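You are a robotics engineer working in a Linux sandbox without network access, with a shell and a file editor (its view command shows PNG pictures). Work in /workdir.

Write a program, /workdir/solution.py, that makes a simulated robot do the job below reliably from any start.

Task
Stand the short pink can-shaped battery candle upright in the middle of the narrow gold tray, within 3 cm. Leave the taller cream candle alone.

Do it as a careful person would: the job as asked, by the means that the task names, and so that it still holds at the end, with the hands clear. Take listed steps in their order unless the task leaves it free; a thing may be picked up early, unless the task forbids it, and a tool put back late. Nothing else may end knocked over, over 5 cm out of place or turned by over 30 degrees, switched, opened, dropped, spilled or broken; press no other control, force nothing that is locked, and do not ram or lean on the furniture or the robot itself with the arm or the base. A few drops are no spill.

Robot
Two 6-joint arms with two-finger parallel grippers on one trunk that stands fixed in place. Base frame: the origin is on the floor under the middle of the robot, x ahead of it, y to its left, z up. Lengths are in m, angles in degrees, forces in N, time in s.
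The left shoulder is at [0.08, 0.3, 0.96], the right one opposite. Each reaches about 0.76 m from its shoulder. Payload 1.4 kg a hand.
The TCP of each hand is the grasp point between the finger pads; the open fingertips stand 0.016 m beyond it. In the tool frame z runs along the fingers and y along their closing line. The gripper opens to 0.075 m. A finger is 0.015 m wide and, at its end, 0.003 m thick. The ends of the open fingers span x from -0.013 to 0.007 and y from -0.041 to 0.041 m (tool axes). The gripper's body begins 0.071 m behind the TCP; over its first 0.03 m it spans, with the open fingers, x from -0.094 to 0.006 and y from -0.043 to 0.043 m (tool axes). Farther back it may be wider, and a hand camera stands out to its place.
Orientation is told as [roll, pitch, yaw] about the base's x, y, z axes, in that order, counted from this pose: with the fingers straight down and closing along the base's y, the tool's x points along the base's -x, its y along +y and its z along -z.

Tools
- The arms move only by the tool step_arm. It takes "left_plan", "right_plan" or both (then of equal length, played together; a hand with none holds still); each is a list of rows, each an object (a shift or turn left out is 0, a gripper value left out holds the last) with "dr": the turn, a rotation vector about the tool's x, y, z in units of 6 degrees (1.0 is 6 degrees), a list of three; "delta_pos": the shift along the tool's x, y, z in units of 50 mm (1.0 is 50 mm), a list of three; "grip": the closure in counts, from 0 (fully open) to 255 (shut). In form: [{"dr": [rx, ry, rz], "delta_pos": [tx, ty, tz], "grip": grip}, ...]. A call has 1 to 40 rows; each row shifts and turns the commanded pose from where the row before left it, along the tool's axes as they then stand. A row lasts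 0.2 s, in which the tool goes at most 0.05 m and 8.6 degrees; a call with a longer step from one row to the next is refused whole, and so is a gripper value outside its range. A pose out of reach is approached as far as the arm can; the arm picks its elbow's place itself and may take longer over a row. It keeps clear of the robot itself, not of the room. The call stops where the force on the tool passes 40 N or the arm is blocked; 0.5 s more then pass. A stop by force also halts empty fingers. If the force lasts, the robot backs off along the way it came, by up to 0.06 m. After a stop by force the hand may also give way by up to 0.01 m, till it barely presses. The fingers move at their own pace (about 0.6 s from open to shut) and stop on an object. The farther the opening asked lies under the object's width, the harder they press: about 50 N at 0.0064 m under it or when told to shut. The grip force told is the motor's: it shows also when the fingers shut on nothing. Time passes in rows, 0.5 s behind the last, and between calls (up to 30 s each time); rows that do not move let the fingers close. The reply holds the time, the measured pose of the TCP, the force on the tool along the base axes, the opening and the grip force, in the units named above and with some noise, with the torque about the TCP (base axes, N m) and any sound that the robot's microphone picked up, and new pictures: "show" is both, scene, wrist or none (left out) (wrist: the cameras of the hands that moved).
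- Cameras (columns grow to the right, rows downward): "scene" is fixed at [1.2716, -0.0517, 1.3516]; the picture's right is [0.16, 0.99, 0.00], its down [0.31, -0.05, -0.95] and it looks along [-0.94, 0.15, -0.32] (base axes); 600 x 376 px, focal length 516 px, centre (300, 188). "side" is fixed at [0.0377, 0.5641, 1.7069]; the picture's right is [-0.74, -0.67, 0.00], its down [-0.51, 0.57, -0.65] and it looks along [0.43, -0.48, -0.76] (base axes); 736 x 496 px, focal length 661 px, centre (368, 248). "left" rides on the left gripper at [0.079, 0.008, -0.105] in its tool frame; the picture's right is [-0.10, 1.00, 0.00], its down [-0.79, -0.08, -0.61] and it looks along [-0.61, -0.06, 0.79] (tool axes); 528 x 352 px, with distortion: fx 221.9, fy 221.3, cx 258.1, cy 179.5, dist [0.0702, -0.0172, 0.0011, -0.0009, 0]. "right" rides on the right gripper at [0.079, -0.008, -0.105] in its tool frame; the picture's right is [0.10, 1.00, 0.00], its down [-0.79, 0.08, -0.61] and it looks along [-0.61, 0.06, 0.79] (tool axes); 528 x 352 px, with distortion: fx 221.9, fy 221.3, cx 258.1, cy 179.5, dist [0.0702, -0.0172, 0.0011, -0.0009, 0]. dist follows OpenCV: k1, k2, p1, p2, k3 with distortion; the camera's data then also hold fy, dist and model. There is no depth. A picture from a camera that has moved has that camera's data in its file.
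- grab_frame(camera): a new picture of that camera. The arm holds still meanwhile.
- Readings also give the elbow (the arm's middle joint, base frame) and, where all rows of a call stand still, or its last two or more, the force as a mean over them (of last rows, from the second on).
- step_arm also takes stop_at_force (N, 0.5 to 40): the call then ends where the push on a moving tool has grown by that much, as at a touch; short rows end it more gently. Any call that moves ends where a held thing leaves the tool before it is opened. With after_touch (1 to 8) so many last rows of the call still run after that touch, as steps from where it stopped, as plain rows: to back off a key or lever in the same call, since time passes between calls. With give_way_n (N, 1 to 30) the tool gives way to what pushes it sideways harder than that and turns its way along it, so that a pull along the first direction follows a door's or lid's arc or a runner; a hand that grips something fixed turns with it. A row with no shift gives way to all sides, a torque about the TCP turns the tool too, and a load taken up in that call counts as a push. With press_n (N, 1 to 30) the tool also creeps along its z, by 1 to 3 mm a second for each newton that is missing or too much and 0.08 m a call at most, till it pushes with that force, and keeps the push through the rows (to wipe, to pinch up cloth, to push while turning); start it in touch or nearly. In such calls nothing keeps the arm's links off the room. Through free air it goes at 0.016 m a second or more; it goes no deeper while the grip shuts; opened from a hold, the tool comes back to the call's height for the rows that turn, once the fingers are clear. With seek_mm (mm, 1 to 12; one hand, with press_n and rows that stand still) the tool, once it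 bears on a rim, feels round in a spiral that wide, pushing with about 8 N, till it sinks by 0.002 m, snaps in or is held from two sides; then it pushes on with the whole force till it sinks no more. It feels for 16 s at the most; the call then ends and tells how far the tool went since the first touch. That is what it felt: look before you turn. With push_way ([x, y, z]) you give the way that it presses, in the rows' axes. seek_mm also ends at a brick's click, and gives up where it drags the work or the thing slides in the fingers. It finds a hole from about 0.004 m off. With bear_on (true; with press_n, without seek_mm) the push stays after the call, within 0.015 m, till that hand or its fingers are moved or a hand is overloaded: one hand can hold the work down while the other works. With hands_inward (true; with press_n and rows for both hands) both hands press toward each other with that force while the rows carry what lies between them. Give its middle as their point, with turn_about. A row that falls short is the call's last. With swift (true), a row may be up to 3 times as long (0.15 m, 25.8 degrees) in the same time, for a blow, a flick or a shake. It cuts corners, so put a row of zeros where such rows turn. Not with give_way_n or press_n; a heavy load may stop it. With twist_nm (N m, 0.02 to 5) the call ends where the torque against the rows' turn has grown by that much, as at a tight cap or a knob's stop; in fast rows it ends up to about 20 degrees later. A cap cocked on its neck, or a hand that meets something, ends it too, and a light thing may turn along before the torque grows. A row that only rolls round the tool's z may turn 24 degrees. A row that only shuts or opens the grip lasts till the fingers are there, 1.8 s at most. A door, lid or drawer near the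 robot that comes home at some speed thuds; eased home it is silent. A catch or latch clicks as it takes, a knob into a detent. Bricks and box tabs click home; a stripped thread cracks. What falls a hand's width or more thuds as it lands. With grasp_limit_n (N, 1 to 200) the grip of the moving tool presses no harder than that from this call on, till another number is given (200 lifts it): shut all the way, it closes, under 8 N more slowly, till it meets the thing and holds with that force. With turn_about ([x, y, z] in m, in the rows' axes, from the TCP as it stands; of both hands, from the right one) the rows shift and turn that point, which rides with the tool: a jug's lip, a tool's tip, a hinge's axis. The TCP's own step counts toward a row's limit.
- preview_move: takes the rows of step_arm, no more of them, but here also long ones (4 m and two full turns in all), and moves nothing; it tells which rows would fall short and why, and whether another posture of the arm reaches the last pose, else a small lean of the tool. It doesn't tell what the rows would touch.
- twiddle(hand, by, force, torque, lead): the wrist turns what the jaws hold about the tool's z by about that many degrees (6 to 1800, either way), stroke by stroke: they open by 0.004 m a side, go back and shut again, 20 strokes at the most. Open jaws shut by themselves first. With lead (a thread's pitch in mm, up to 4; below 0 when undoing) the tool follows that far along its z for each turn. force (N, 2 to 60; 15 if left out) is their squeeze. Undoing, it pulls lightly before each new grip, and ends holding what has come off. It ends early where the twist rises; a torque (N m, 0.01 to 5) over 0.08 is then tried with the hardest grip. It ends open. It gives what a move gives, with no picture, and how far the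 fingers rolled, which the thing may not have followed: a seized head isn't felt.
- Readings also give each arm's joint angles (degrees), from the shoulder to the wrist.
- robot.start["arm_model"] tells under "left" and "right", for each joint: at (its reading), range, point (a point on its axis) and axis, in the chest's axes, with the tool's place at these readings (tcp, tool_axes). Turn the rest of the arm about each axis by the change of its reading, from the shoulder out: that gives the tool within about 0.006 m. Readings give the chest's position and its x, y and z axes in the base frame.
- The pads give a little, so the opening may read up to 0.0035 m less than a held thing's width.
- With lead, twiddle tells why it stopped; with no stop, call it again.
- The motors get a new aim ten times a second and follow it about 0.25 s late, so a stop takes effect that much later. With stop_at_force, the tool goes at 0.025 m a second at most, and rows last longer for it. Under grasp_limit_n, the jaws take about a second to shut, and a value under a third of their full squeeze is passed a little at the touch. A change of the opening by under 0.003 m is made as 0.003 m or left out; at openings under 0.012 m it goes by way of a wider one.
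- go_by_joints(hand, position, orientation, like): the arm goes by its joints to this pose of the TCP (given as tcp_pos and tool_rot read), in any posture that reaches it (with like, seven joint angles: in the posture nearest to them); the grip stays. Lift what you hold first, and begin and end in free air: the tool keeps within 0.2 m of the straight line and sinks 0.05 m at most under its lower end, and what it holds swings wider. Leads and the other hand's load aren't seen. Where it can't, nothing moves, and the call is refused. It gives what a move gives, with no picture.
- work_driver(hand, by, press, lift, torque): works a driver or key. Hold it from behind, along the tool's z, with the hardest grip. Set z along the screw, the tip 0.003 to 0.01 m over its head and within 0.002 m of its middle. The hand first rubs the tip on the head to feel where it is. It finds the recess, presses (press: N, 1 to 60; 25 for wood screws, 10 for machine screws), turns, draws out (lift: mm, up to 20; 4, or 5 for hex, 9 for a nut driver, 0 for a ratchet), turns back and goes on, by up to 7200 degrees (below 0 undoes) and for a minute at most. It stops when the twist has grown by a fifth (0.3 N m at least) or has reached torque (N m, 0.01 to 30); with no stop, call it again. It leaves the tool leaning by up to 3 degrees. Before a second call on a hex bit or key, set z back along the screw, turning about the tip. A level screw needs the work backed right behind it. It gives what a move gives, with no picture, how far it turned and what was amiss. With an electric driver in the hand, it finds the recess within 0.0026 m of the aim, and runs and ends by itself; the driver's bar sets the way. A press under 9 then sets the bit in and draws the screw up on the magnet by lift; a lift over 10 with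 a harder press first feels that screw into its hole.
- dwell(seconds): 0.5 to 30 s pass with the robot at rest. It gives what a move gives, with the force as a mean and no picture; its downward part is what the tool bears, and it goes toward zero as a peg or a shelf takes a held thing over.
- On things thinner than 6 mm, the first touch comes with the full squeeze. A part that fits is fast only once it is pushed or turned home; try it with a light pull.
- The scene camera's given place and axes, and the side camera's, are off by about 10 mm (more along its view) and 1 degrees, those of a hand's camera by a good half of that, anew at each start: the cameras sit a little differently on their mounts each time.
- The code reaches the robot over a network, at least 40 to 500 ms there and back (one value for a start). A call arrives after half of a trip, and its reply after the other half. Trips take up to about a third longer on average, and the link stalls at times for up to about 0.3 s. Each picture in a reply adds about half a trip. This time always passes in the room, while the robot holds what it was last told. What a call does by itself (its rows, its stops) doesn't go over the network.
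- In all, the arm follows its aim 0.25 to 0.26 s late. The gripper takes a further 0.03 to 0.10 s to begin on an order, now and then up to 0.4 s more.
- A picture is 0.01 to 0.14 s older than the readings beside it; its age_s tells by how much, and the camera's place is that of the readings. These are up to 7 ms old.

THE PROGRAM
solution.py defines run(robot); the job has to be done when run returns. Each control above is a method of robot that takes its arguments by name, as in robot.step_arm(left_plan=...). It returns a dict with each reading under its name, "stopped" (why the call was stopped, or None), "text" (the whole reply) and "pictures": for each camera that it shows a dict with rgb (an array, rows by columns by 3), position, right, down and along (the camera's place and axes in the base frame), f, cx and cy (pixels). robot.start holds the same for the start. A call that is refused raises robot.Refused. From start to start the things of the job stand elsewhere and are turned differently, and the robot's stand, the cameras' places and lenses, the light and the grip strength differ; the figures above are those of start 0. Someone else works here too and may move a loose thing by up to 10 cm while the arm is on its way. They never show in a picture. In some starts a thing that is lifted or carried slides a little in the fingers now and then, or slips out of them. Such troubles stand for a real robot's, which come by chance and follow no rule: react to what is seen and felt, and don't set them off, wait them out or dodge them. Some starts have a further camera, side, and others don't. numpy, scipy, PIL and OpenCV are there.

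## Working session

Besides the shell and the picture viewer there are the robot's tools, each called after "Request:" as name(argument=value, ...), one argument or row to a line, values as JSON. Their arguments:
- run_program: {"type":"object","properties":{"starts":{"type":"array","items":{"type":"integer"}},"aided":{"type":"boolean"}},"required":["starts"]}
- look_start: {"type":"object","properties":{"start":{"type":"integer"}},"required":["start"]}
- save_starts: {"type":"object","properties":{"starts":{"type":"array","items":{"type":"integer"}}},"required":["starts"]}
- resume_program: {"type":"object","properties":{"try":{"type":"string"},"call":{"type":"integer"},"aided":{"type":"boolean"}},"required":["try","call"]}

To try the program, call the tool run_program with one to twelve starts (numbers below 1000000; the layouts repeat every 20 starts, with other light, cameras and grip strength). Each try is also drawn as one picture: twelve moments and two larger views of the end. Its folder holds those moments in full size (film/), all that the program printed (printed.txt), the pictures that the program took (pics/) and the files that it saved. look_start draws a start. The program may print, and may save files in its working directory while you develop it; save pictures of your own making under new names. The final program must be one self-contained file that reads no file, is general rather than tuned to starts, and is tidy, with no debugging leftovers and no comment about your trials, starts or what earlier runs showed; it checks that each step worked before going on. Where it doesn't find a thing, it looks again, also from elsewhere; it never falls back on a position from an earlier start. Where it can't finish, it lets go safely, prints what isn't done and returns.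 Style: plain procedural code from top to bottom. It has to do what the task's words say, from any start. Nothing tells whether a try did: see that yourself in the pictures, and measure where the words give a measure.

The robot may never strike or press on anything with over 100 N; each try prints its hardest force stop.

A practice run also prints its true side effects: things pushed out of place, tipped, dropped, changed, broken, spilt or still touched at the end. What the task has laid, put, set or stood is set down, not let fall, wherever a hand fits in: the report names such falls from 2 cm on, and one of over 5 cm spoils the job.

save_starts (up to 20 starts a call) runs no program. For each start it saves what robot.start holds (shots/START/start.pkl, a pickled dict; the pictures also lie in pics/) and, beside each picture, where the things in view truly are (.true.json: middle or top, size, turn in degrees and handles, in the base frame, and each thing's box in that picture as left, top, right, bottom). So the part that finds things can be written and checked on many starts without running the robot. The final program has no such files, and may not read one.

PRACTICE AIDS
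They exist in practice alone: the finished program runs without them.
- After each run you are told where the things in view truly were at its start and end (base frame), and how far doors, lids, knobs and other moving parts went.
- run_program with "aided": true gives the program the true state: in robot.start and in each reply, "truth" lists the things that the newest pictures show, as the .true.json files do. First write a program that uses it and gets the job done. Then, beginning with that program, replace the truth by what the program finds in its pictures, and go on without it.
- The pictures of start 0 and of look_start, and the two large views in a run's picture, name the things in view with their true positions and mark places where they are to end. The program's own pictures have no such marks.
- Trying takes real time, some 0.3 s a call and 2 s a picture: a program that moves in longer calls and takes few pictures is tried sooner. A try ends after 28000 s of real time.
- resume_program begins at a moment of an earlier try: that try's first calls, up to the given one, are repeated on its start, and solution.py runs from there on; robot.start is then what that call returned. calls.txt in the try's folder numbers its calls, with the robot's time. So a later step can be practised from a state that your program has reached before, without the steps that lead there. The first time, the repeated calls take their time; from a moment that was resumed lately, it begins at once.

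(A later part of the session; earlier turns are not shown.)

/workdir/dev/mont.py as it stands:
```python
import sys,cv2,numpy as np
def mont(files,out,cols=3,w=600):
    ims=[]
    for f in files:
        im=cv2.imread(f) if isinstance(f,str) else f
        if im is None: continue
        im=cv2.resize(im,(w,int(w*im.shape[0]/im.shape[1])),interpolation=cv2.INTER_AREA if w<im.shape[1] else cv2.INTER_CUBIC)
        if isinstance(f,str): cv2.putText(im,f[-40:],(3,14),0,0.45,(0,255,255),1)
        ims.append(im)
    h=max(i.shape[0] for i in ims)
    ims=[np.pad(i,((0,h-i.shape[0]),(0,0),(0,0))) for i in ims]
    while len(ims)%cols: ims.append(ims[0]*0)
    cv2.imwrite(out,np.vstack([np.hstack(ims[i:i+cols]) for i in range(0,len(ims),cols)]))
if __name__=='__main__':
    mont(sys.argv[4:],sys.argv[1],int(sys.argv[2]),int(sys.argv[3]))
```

View /workdir/dev/a.png

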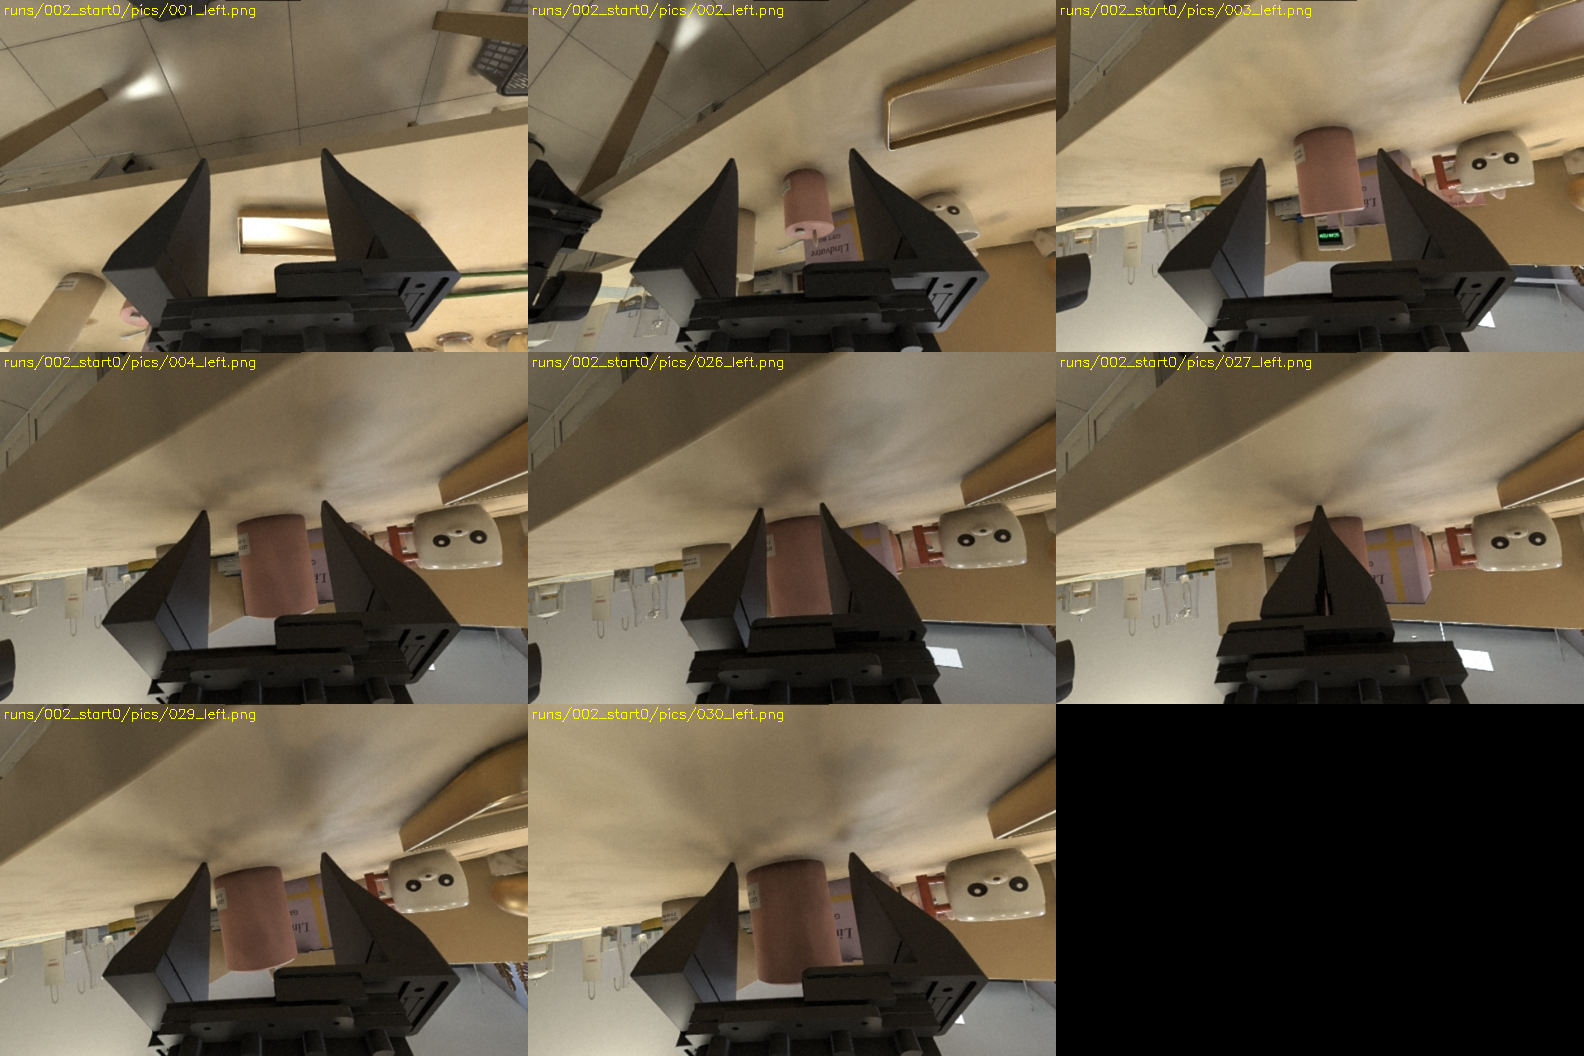

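```bash
cd /workdir; python3 -c "
import cv2,numpy as np,sys
sys.path.insert(0,'dev')
from mont import mont
P='runs/002_start0/pics/'
def crop(f,x,y,w,h): return cv2.imread(f)[y:y+h,x:x+w]
mont([crop(P+'003_left.png',160,110,220,170),crop(P+'027_left.png',160,110,220,170),crop(P+'002_left.png',240,20,288,250),
crop('shots/15/pics/000_scene.png',400,150,200,150),crop('shots/19/pics/000_scene.png',30,60,240,200),crop('shots/1/pics/000_side.png',140,160,320,290)],'dev/a.png',3,620)
"
```

```text
(no output)
```

View /workdir/dev/a.png

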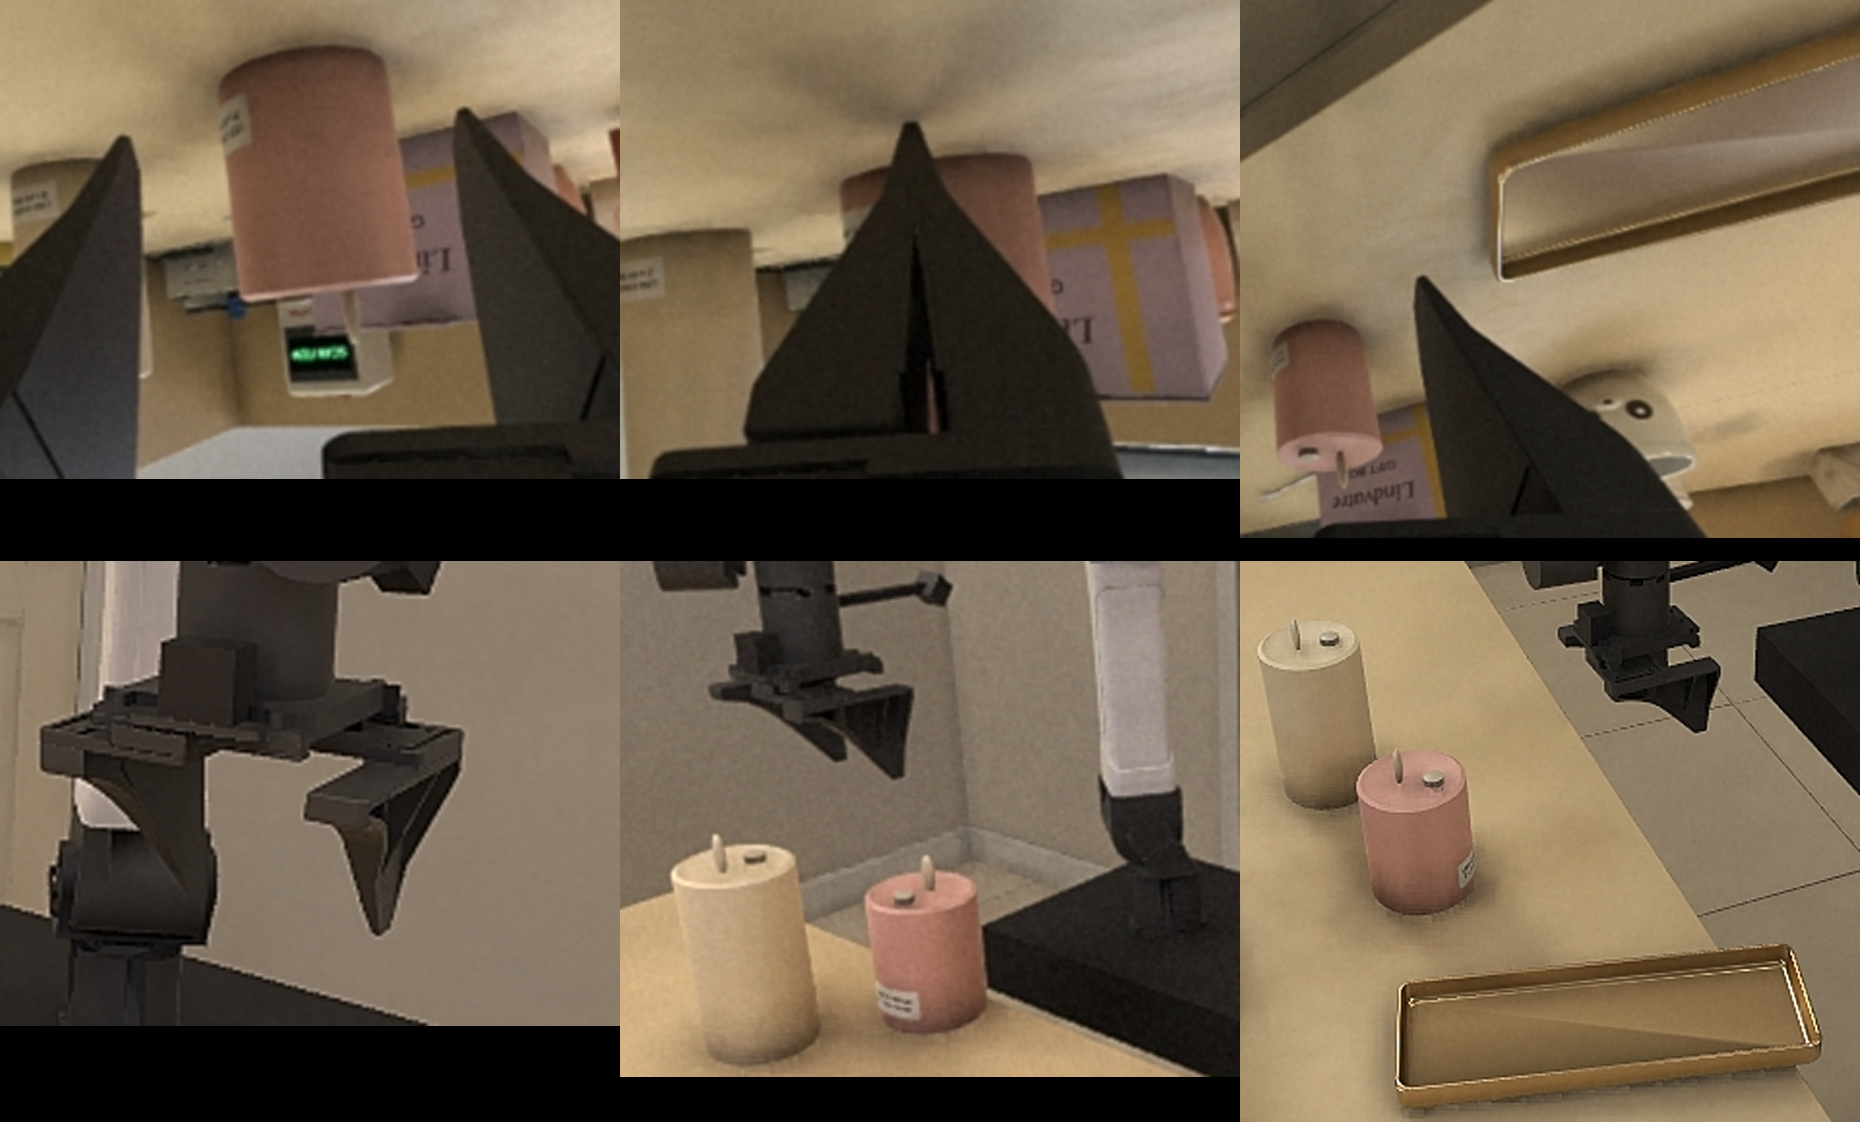

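```bash
cd /workdir; cat > solution.py <<'E'
import numpy as np, pickle
from scipy.spatial.transform import Rotation as Rot
R0=np.diag([-1.,1,-1])
LOG=[]
def pose(r,h):
    return np.array(r[h+'_tcp_pos']),Rot.from_euler('xyz',r[h+'_tool_rot'],degrees=True).as_matrix()@R0
def lean(yaw,tilt):
    return Rot.from_euler('yz',[-tilt,yaw],degrees=True).as_matrix()@R0
def mkrows(p0,Ra,p,R,step=0.03):
    rv=Rot.from_matrix(Ra.T@R).as_rotvec()
    n=int(max(1,np.ceil(np.linalg.norm(p-p0)/step),np.ceil(np.degrees(np.linalg.norm(rv))/6)))
    rows=[]
    for i in range(n):
        Ri=Ra@Rot.from_rotvec(rv*i/n).as_matrix()
        rows.append({'dr':list(np.degrees(rv)/n/6),'delta_pos':list(Ri.T@(p-p0)/n/0.05)})
    return rows
def run(robot):
    st=robot.start
    c=[t for t in st['truth'] if t['name']=='battery candle' and t['size'][2]<0.13][0]
    c=np.array(c['centre'])
    cmds={h:list(pose(st,h)) for h in('left','right')}
    def go(h,p,R,tag,show='none',step=0.03,grip=None,**kw):
        cmd=cmds[h];p=np.array(p,float)
        rows=mkrows(*cmd,p,R,step)+[{}]
        if grip is not None: rows[0]['grip']=grip
        if show!='none':kw['show']=show
        r=robot.step_arm(**{h+'_plan':rows},**kw)
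        cmd[:]=[p,R]
        q,Q=pose(r,h)
        v=R[:,1];F=np.array([np.cross(v,[0,0,1]),v,[0,0,1]])
        print(tag,r['time'],'err',np.round(F@(q-p)*1000,1),np.round(F@np.degrees(Rot.from_matrix(Q@R.T).as_rotvec()),1),r[h+'_wrist_force'],r[h+'_joint angles'],r['stopped'] or '',[l for l in r['text'].split('\n') if 'reach' in l] or '')
        LOG.append((tag,r))
        return r
    for h,s in(('left',1),('right',-1)):
        p=cmds[h][0].copy();p[2]=1.03
        go(h,p,cmds[h][1],'up')
        yaw=-s*30
        go(h,[0.06+0.27*np.cos(np.radians(yaw)),s*0.3+0.27*np.sin(np.radians(yaw)),1.16],lean(yaw,28),'survey','wrist')
    h='left';cmd=cmds[h]
    for tilt in(45,60,70):
      for z in(0.985,1.02):
        lo,hi=0.5,0.8
        for i in range(8):
            m=(lo+hi)/2
            r=robot.preview_move(left_plan=mkrows(*cmd,np.array([0.06+m,0.3,z]),lean(0,tilt),0.05))
            if 'fall short' in r['text']:hi=m;t=r['text']
            else:lo=m;ok=r
        print(tilt,z,round(lo,3))
    print(t,ok)
    base=np.array([0.06,0.3])
    d=c[:2]-base; yaw=np.degrees(np.arctan2(d[1],d[0])); u=np.append(d/np.linalg.norm(d),0); v=np.cross([0,0,1],u)
    g=np.array([c[0],c[1],0.985])
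    R=lean(yaw,50)
    r=go(h,g-0.14*u+[0,0,0.06],R,'pre0','wrist')
    r=go(h,g-0.09*u,R,'pre','wrist')
    for i in range(2): go(h,cmd[0],R,'still')
    for i in range(6): go(h,cmd[0]+0.0015*v,R,'side+','wrist')
    for i in range(8): go(h,cmd[0]-0.0015*v,R,'side-','wrist')
    for i in range(3): go(h,cmd[0]+0.012*u,R,'fwd','wrist')
    r=go(h,g-0.14*u+[0,0,0.08],lean(yaw,65),'hi','both')
    LOG.append(('side',robot.grab_frame(camera='side')))
    pickle.dump(LOG,open('log.pkl','wb'))
E
```

```text
(no output)
```

Request:
run_program(
  starts=[14],
  aided=true,
)

```text
start 14: the program ran to its end; ended at 70 s after 75 calls; force stops 0; side effects: none; picture: runs/003_start14/film.png
truly, at the start (base frame, m): battery candle middle [0.529, -0.063, 0.976], turned -52.0 degrees; candle tray top [0.639, 0.205, 0.924], turned -143.0 degrees; gold candle tray middle [0.639, 0.205, 0.929], turned -143.0 degrees; pink candle button middle [0.517, -0.072, 1.01], slid to -0.0 (shut 0.0, open 0.002); battery candle middle [0.68, -0.128, 0.993], turned -90.0 degrees; cream candle button middle [0.665, -0.128, 1.045], slid to -0.0 (shut 0.0, open 0.002)
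truly, at the end (base frame, m): battery candle middle [0.529, -0.063, 0.976], turned -52.0 degrees; candle tray top [0.639, 0.205, 0.924], turned -143.0 degrees; pink candle button middle [0.517, -0.072, 1.01], slid to -0.0 (shut 0.0, open 0.002); cream candle button middle [0.665, -0.128, 1.045], slid to -0.0 (shut 0.0, open 0.002); gold candle tray middle [0.639, 0.205, 0.929], turned -143.0 degrees; battery candle middle [0.68, -0.128, 0.993], turned -90.0 degrees; sponge middle [0.82, -0.1, 0.936]
truly, parts that move: pink candle button slides from 0 (shut) to 2 (open) mm: -0 at the start, -0 to -0 on the way, -0 at the end; cream candle button slides from 0 (shut) to 2 (open) mm: -0 at the start, -0 to -0 on the way, -0 at the end; purple gift box lid turns from 0 (shut) to 115 (open) degrees: 0.1 at the start, 0.1 to 0.1 on the way, 0.1 at the end
}], 'pictures': {}}
pre0 35.0 err [ -1.8   1.2 -12.3] [ 0.  -0.5  0.6] [0.9, -0.1, 1.9] [37.7, 4.7, 0.0, 99.9, 24.9, 90.5, 0.4]  
pre 37.0 err [ -6.4   1.3 -20.2] [-0.   0.6  0.5] [-4.2, 2.7, -1.6] [37.7, 17.1, 0.0, 99.9, 13.6, 90.4, 0.3]  
still 38.5 err [ -6.3   1.2 -20. ] [-0.   0.6  0.5] [-3.3, 3.1, -0.6] [37.7, 17.1, 0.0, 99.9, 13.6, 90.4, 0.3]  
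still 40.0 err [ -6.1   1.2 -19.9] [-0.   0.6  0.5] [-3.8, 3.1, -0.7] [37.7, 17.1, 0.0, 99.9, 13.6, 90.4, 0.3]  
side+ 41.3 err [ -5.3   0.5 -18.7] [-0.   0.4  0.4] [-4.7, 2.3, -0.6] [37.6, 17.1, 0.0, 99.7, 13.6, 90.3, 0.2]  
side+ 42.9 err [ -4.2  -0.  -18.7] [-0.   0.3  0.4] [-3.3, 2.9, -0.8] [37.4, 17.3, 0.0, 99.5, 13.6, 90.1, 0.1]  
side+ 44.5 err [ -4.2  -1.3 -18.6] [-0.   0.3  0.3] [-3.5, 1.6, -1.2] [37.4, 17.3, 0.0, 99.5, 13.6, 90.0, 0.0]  
side+ 46.0 err [ -4.2  -1.4 -18.3] [-0.   0.3  0.2] [-3.9, 1.5, -0.4] [37.2, 17.3, 0.0, 99.5, 13.6, 89.8, -0.2]  
side+ 47.6 err [ -3.9  -1.7 -18.4] [-0.   0.3  0.2] [-3.2, 1.2, 0.1] [37.0, 17.3, 0.0, 99.4, 13.6, 89.6, -0.3]  
side+ 49.1 err [ -4.   -2.4 -18.4] [-0.   0.3  0.2] [-3.8, 1.7, -0.7] [36.8, 17.3, 0.0, 99.4, 13.6, 89.5, -0.4]  
side- 50.7 err [ -3.9  -1.  -18.4] [-0.   0.3  0.2] [-3.6, 1.9, -0.4] [36.9, 17.3, 0.0, 99.4, 13.6, 89.5, -0.4]  
side- 52.2 err [ -3.6  -0.8 -18. ] [-0.   0.3  0. ] [-3.9, 3.5, -1.3] [37.0, 17.3, 0.0, 99.4, 13.6, 89.6, -0.4]  
side- 53.7 err [ -4.    0.1 -18. ] [-0.   0.2  0. ] [-3.7, 2.9, -0.8] [37.1, 17.3, 0.0, 99.3, 13.6, 89.6, -0.4]  
side- 55.2 err [ -3.5   0.9 -17.6] [ 0.   0.2 -0.1] [-3.3, 2.8, -1.3] [37.2, 17.3, 0.0, 99.3, 13.6, 89.6, -0.4]  
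side- 56.8 err [ -3.4   1.4 -17.7] [ 0.   0.2 -0.2] [-2.9, 3.0, -0.8] [37.3, 17.3, 0.0, 99.3, 13.6, 89.6, -0.4]  
side- 58.5 err [ -3.3   0.8 -17.7] [ 0.   0.2 -0.2] [-2.1, 1.7, -1.2] [37.6, 17.4, 0.0, 99.2, 13.6, 89.7, -0.2]  
side- 60.1 err [ -3.2   0.7 -17.7] [ 0.   0.2 -0.2] [-3.3, 2.7, 0.3] [37.8, 17.4, 0.0, 99.2, 13.6, 89.9, -0.1]  
side- 61.7 err [ -2.8   0.6 -17.4] [ 0.   0.2 -0.2] [-2.0, 2.6, -1.9] [38.0, 17.4, 0.0, 99.2, 13.6, 90.1, 0.1]  
fwd 63.3 err [ -1.2   0.8 -15.5] [-0.  -0.5 -0.2] [-3.9, 4.2, -1.6] [38.0, 19.8, 0.0, 95.9, 13.8, 90.1, 0.1]  
fwd 65.0 err [ -1.1   0.9 -14.6] [-0.  -0.7 -0.2] [-3.4, 4.8, -1.5] [38.0, 22.3, 0.0, 92.3, 14.8, 90.0, 0.0]  
fwd 66.5 err [ -0.9   1.  -14.7] [-0.  -0.6 -0.2] [-3.4, 3.4, -0.7] [37.9, 25.0, 0.0, 88.4, 15.9, 90.0, 0.0]  
hi 68.7 err [  1.   -1.1 -20.7] [ 0.4  0.5 -0. ] [2.3, -3.1, 2.1] [38.0, -2.9, 0.0, 115.0, 3.4, 90.4, -0.3]
```

```bash
cd /workdir; head -11 runs/003_start14/printed.txt | cut -c1-420; P=runs/003_start14/pics; ls $P/*.png | xargs -n1 basename | tr '\n' ' '; python3 dev/mont.py dev/a.png 3 600 $P/002_left.png $P/004_right.png $(ls $P/*.png | sed -n '7,8p') $(ls $P/*.png | tail -4 | grep -v scene | sed 2d)
```

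```text
up 1.9 err [  6.6   0.8 -17.8] [-0.  -2.4 -0.1] [-5.6, -0.3, -3.4] [0.2, 24.9, 0.0, 66.3, 85.8, 89.4, -0.4]  ['left hand out of reach, approached as far as the arm can: row 5 (row 5: joint 4 at its end (1 is at the shoulder); short by 0.018 m and 0.0 degrees)']
survey 4.7 err [ -1.5  -1.6 -22.2] [-0.1  0.9 -0.2] [0.5, 0.6, -1.6] [30.3, -5.5, 0.0, 73.1, 85.3, 89.9, 0.1]  
up 6.8 err [ -0.9   0.2 -20.1] [-0.  -0.1 -0.1] [-1.0, 0.4, -0.2] [0.1, 25.1, 0.0, 66.8, 87.7, 90.3, -0.4]  ['right hand out of reach, approached as far as the arm can: row 5 (row 5: joint 4 at its end (1 is at the shoulder); short by 0.02 m and 0.0 degrees)']
survey 9.6 err [ -0.4   0.1 -23.1] [0.1 0.4 0.4] [-0.1, -1.0, -1.0] [29.9, -5.9, 0.0, 73.9, 84.5, 89.7, -0.5]  
45 0.985 0.635
45 1.02 0.618
60 0.985 0.699
60 1.02 0.686
70 0.985 0.734
70 1.02 0.723
left hand would fall short: row 11 (row 11: the arm is stretched; short by 0.004 m and 0.0 degrees; no clear posture reaches the last pose from here; it does with the tool turned by [0.0, -30.0, 0.0] degrees about the base axes) {'stopped': None, 'text': 'every row is in reach', 'every row is in reach': '', 'truth': [{'name': 'battery candle', 'centre': [0.529, -0.063, 0.976], 'size': [0.072, 0.072, 0.112], 'yaw': -5
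000_left.png 000_right.png 000_scene.png 000_side.png 002_left.png 005_right.png 058_left.png 060_left.png 063_left.png 065_left.png 066_left.png 067_left.png 068_left.png 070_left.png 071_left.png 072_left.png 073_left.png 075_left.png 076_left.png 077_left.png 078_left.png 080_left.png 081_left.png 082_left.png 083_left.png 085_left.png 085_scene.png 086_side.png [ WARN:0@0.034] global loadsave.cpp:275 findDecoder imread_('runs/003_start14/pics/004_right.png'): can't open/read file: check file path/integrity
```

View /workdir/dev/a.png

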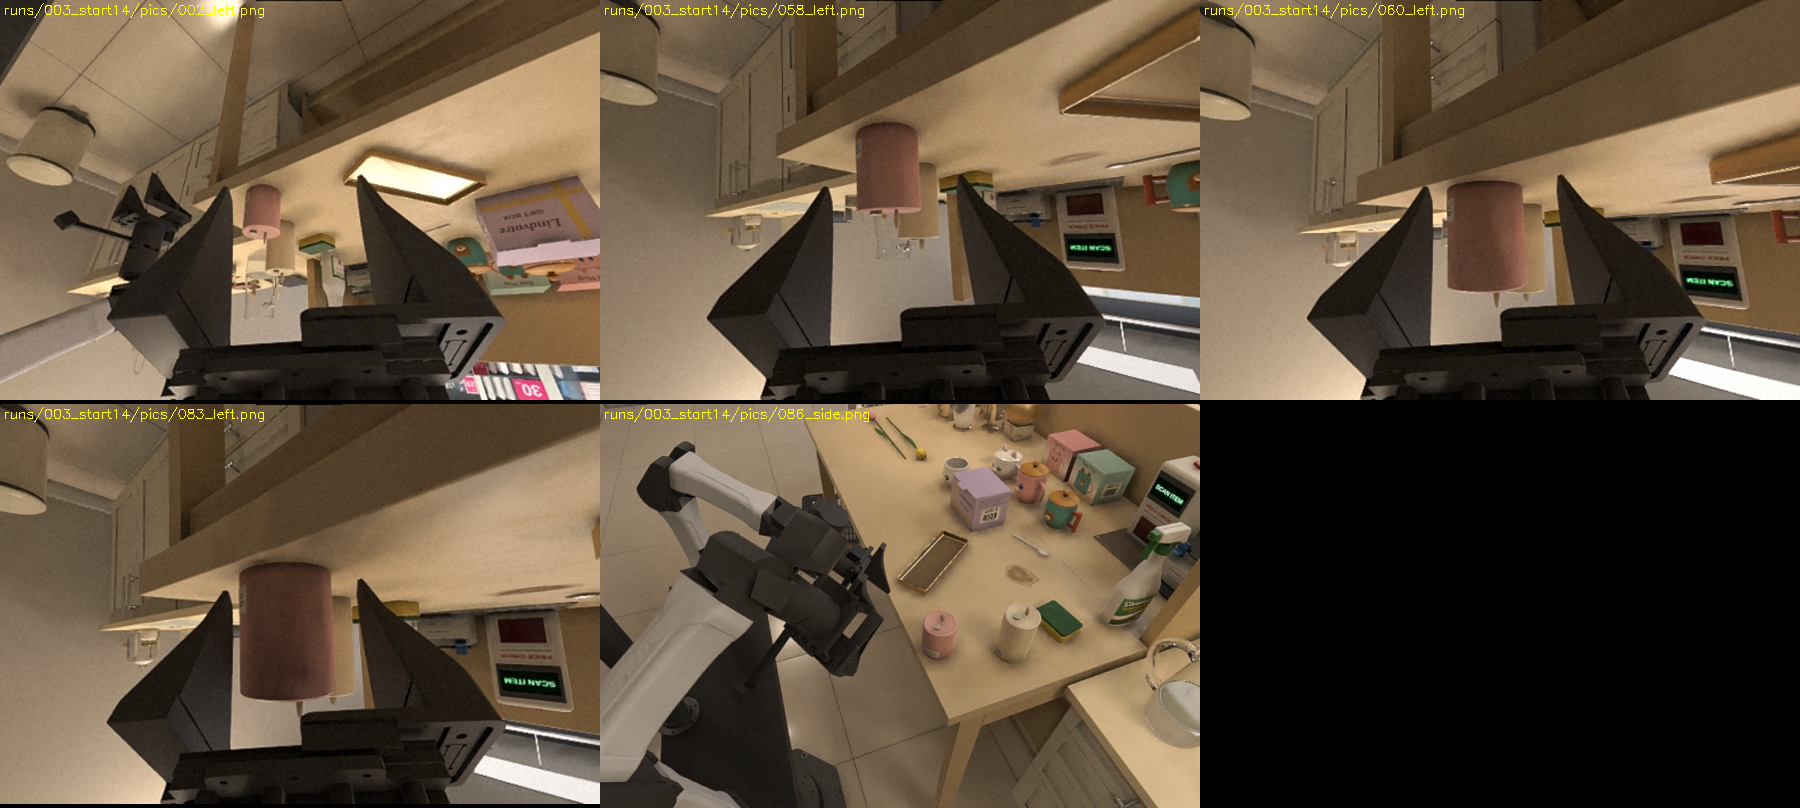

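```bash
cd /workdir; cat > dev/hand.py <<'E'
import pickle,numpy as np,cv2,sys
sys.path.insert(0,'dev')
from mont import mont
from scipy.spatial.transform import Rotation as Rot
R0=np.diag([-1.,1,-1])
def pose(r,h):
    return np.array(r[h+'_tcp_pos']),Rot.from_euler('xyz',r[h+'_tool_rot'],degrees=True).as_matrix()@R0
def proj(p,X):
    d=(X-p['position'])@np.array([p['right'],p['down'],p['along']]).T
    return d[...,:2]/d[...,2:]*p['f']+[p['cx'],p['cy']]
ims=[]
for s,cam,h,pl in[(1,'scene','left','xz'),(9,'scene','right','xz'),(10,'scene','right','xz'),(8,'scene','left','yz'),(7,'scene','right','yz'),(1,'side','right','xz')]:
    d=pickle.load(open(f'shots/{s}/start.pkl','rb'));p=d['pictures'][cam];t,R=pose(d,h)
    a,b=np.meshgrid(np.arange(-.15,.15,.0005),np.arange(-.25,.05,.0005))
    X=np.stack([a,0*a,b] if pl=='xz' else [0*a-0.02,a,b],-1)@R.T+t
    uv=proj(p,X).astype(np.float32)
    im=cv2.remap(p['rgb'][...,::-1],uv[...,0],uv[...,1],cv2.INTER_CUBIC)
    im=(255*(im/255.)**0.6).astype(np.uint8)
    for k in range(0,600,40):
        for j in range(20,600,40): cv2.circle(im,(k+20,j),1,(0,255,0),-1)
    cv2.circle(im,(300,500),4,(0,0,255),-1)
    if pl=='xz':cv2.circle(im,(300+158,500-210),4,(255,0,0),-1)
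    ims.append(im)
mont(ims,'dev/a.png',3,600)
E
python3 dev/hand.py
```

```text
(no output)
```

View /workdir/dev/a.png

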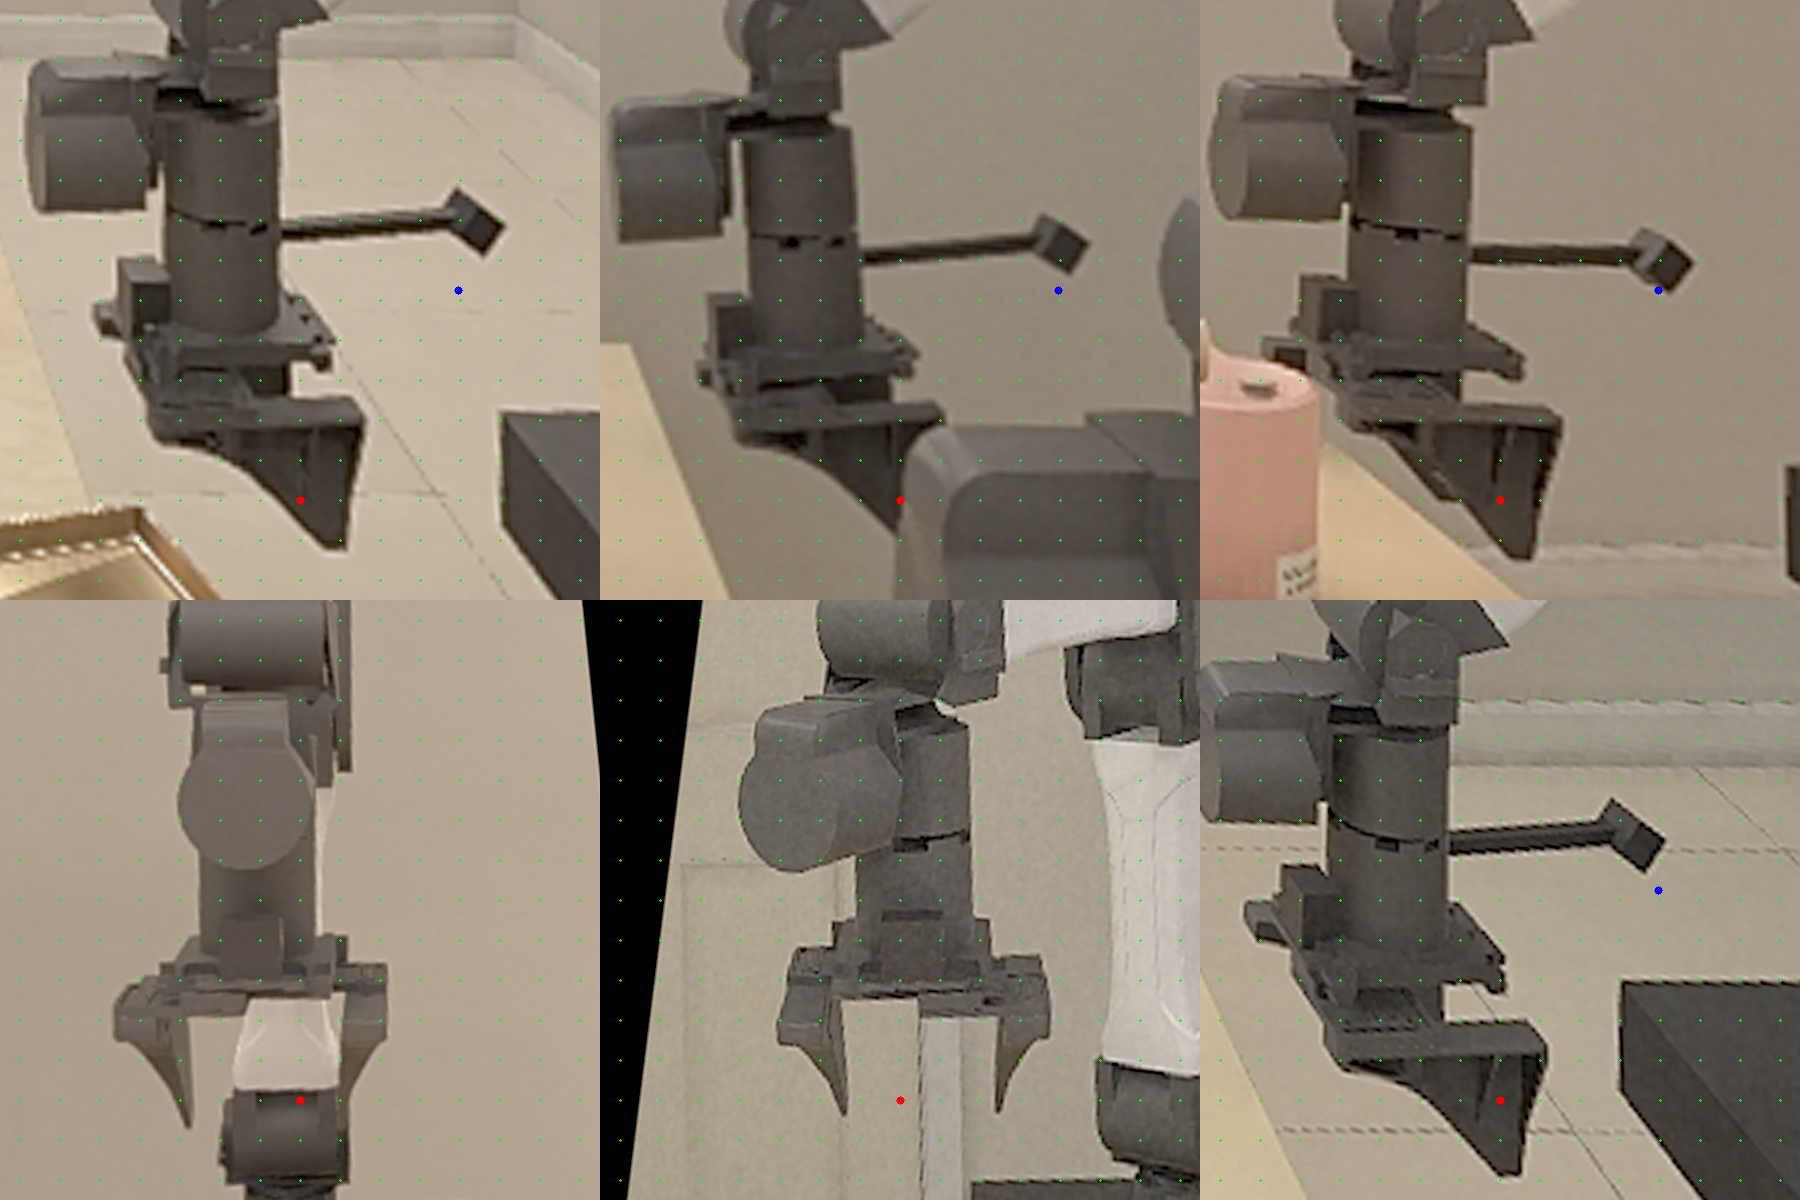

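```bash
cd /workdir; cat > dev/col.py <<'E'
import pickle,numpy as np,cv2,sys,json
sys.path.insert(0,'dev')
from mont import mont
np.set_printoptions(precision=2,suppress=True,linewidth=200)
def proj(p,X):
    d=(X-p['position'])@np.array([p['right'],p['down'],p['along']]).T
    return d[...,:2]/d[...,2:]*p['f']+[p['cx'],p['cy']]
def feat(p):
    L=np.log(cv2.GaussianBlur(p['rgb'].astype(np.float32),(0,0),0.8)+4)
    F=np.dstack([L[...,0]-L[...,1],L[...,1]-L[...,2],L[...,1]])
    x,y=np.meshgrid(np.arange(.45,.75,.01),np.arange(-.3,.4,.01))
    uv=proj(p,np.stack([x,y,0*x+.92],-1).reshape(-1,3)).astype(int)
    ok=(uv>=0).all(1)&(uv[:,0]<F.shape[1])&(uv[:,1]<F.shape[0])
    v=F[uv[ok,1],uv[ok,0]]
    v=v[(v[:,1]>0.17)&(v[:,2]>np.percentile(v[:,2],40))]
    return F,np.median(v,0)
ims=[];A={}
for s in range(20):
  d=pickle.load(open(f'shots/{s}/start.pkl','rb'))
  for cam in('scene','side'):
    p=d['pictures'][cam];F,t=feat(p);A.setdefault('table',[]).append(t)
    for th in json.load(open(f'shots/{s}/pics/000_{cam}.true.json'))['things']:
        if th['name']=='battery candle' and 'box' in th:
            l,u,r,b=th['box'];c=(l+r)//2;m=(u+b)//2+3
            A.setdefault(th['size'][2],[]).append(np.median(F[m-6:m+6,c-8:c+8].reshape(-1,3),0)-t)
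    if (s,cam) in[(0,'scene'),(4,'scene'),(7,'scene'),(7,'side'),(13,'side'),(19,'side')]:
        D=F-t;ims.append(np.clip(np.dstack([128-D[...,1]*350,128+D[...,1]*350,128+D[...,0]*500]),0,255).astype(np.uint8))
for k,v in A.items(): print(k);print(np.percentile(v,[0,10,50,90,100],axis=0).T)
for run,i0,idx in(('003_start14',1,(1,4)),('002_start0',1,(2,))):
  log=pickle.load(open(f'runs/{run}/log.pkl','rb'))
  t=feat(log[i0][1]['pictures']['left'])[1];print(t)
  for i in idx:
    p=log[i][1]['pictures']['left'];F,t2=feat(p);D=F-t;print(t2,np.median(D[150:170,245:265].reshape(-1,3),0),np.median(D[230:250,170:190].reshape(-1,3),0))
    ims.append(np.clip(np.dstack([128-D[...,1]*350,128+D[...,1]*350,128+D[...,0]*500]),0,255).astype(np.uint8))
mont(ims,'dev/a.png',3,600)
E
python3 dev/col.py
```

```text
table
[[0.12 0.14 0.18 0.21 0.24]
 [0.26 0.28 0.3  0.34 0.38]
 [4.93 4.98 5.06 5.14 5.19]]
0.112
[[ 0.13  0.15  0.19  0.23  0.23]
 [-0.19 -0.16 -0.12 -0.04 -0.03]
 [-0.67 -0.57 -0.36 -0.18 -0.13]]
0.147
[[-0.05 -0.03  0.    0.04  0.05]
 [-0.08 -0.05  0.    0.07  0.09]
 [-0.41 -0.33 -0.1   0.03  0.12]]
[0.19 0.29 5.14]
[0.19 0.29 5.14] [ 0.02  0.05 -0.17] [-0.03 -0.12 -1.36]
[0.2  0.31 4.93] [ 0.21 -0.05 -0.86] [-0.08 -0.18 -1.35]
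[0.13 0.25 4.98]
[0.11 0.24 5.17] [ 0.23  0.01 -0.6 ] [-0.08 -0.24 -1.08]
```

View /workdir/dev/a.png

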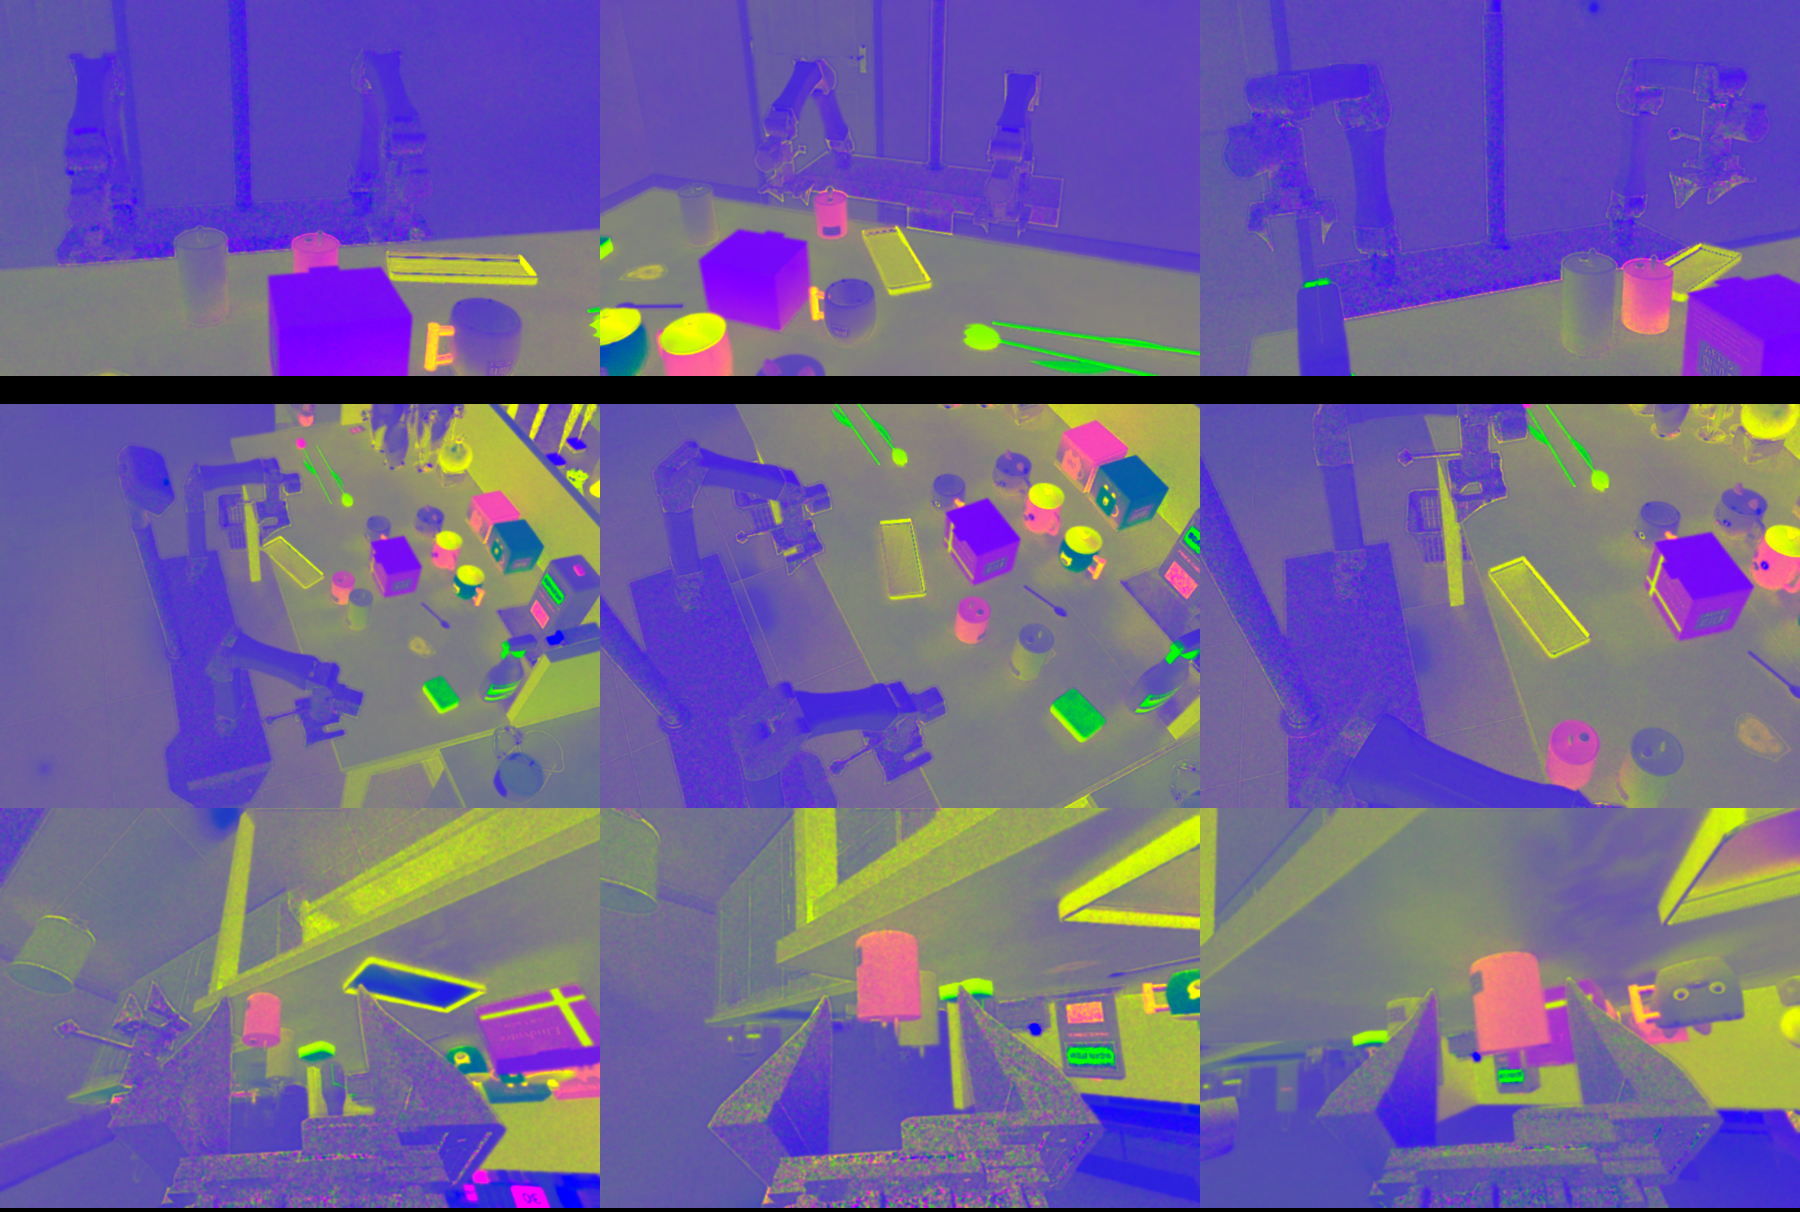

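```bash
cd /workdir; cat > dev/tip.py <<'E'
import pickle,numpy as np,cv2,sys
sys.path.insert(0,'dev')
from mont import mont
from scipy.spatial.transform import Rotation as Rot
np.set_printoptions(precision=4,suppress=True,linewidth=200)
R0=np.diag([-1.,1,-1])
def pose(r,h):
    return np.array(r[h+'_tcp_pos']),Rot.from_euler('xyz',r[h+'_tool_rot'],degrees=True).as_matrix()@R0
ims=[]
for run,i,h in(('003_start14',4,'left'),('002_start0',1,'left'),('003_start14',3,'right')):
    r=pickle.load(open(f'runs/{run}/log.pkl','rb'))[i][1];p=r['pictures'][h];t,R=pose(r,h)
    A=np.array([p['right'],p['down'],p['along']]);print(R.T@(p['position']-t),(A@R).ravel(),p['f'],p['fy'],p['cx'],p['cy'],p['dist'])
    y,z=np.meshgrid(np.arange(-.08,.08,.0001),np.arange(.026,-.014,-.0001))
    X=np.stack([0*y+.003,y,z],-1)@R.T+t
    d=(X-p['position'])@A.T
    uv=cv2.projectPoints(d.reshape(-1,3),np.zeros(3),np.zeros(3),np.array([[p['f'],0,p['cx']],[0,p['fy'],p['cy']],[0,0,1]]),p['dist'])[0].reshape(*y.shape,2).astype(np.float32)
    im=cv2.remap(p['rgb'][...,::-1],uv[...,0],uv[...,1],cv2.INTER_CUBIC)
    im=(255*(im/255.)**0.6).astype(np.uint8)
    for k in range(0,1600,50):
        for j in range(10,400,50): cv2.circle(im,(k,j),1,(0,255,0),-1)
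    cv2.circle(im,(800,260),4,(0,0,255),-1)
    ims.append(im)
mont(ims,'dev/a.png',1,1600)
E
python3 dev/tip.py
```

```text
[ 0.0785  0.0074 -0.1057] [-0.0961  0.9954 -0.0004 -0.7862 -0.0761 -0.6132 -0.6104 -0.0584  0.79  ] 221.9 221.3 258.1 179.5 [ 0.0702 -0.0172  0.0011 -0.0009  0.    ]
[ 0.079   0.0075 -0.106 ] [-0.0994  0.9951  0.0008 -0.7878 -0.0782 -0.6111 -0.608  -0.0614  0.7916] 221.9 221.3 258.1 179.5 [ 0.0702 -0.0172  0.0011 -0.0009  0.    ]
[ 0.0793 -0.0096 -0.1066] [ 0.0986  0.9951  0.0014 -0.7865  0.0787 -0.6125 -0.6096  0.0593  0.7905] 221.9 221.3 258.1 179.5 [ 0.0702 -0.0172  0.0011 -0.0009  0.    ]
```

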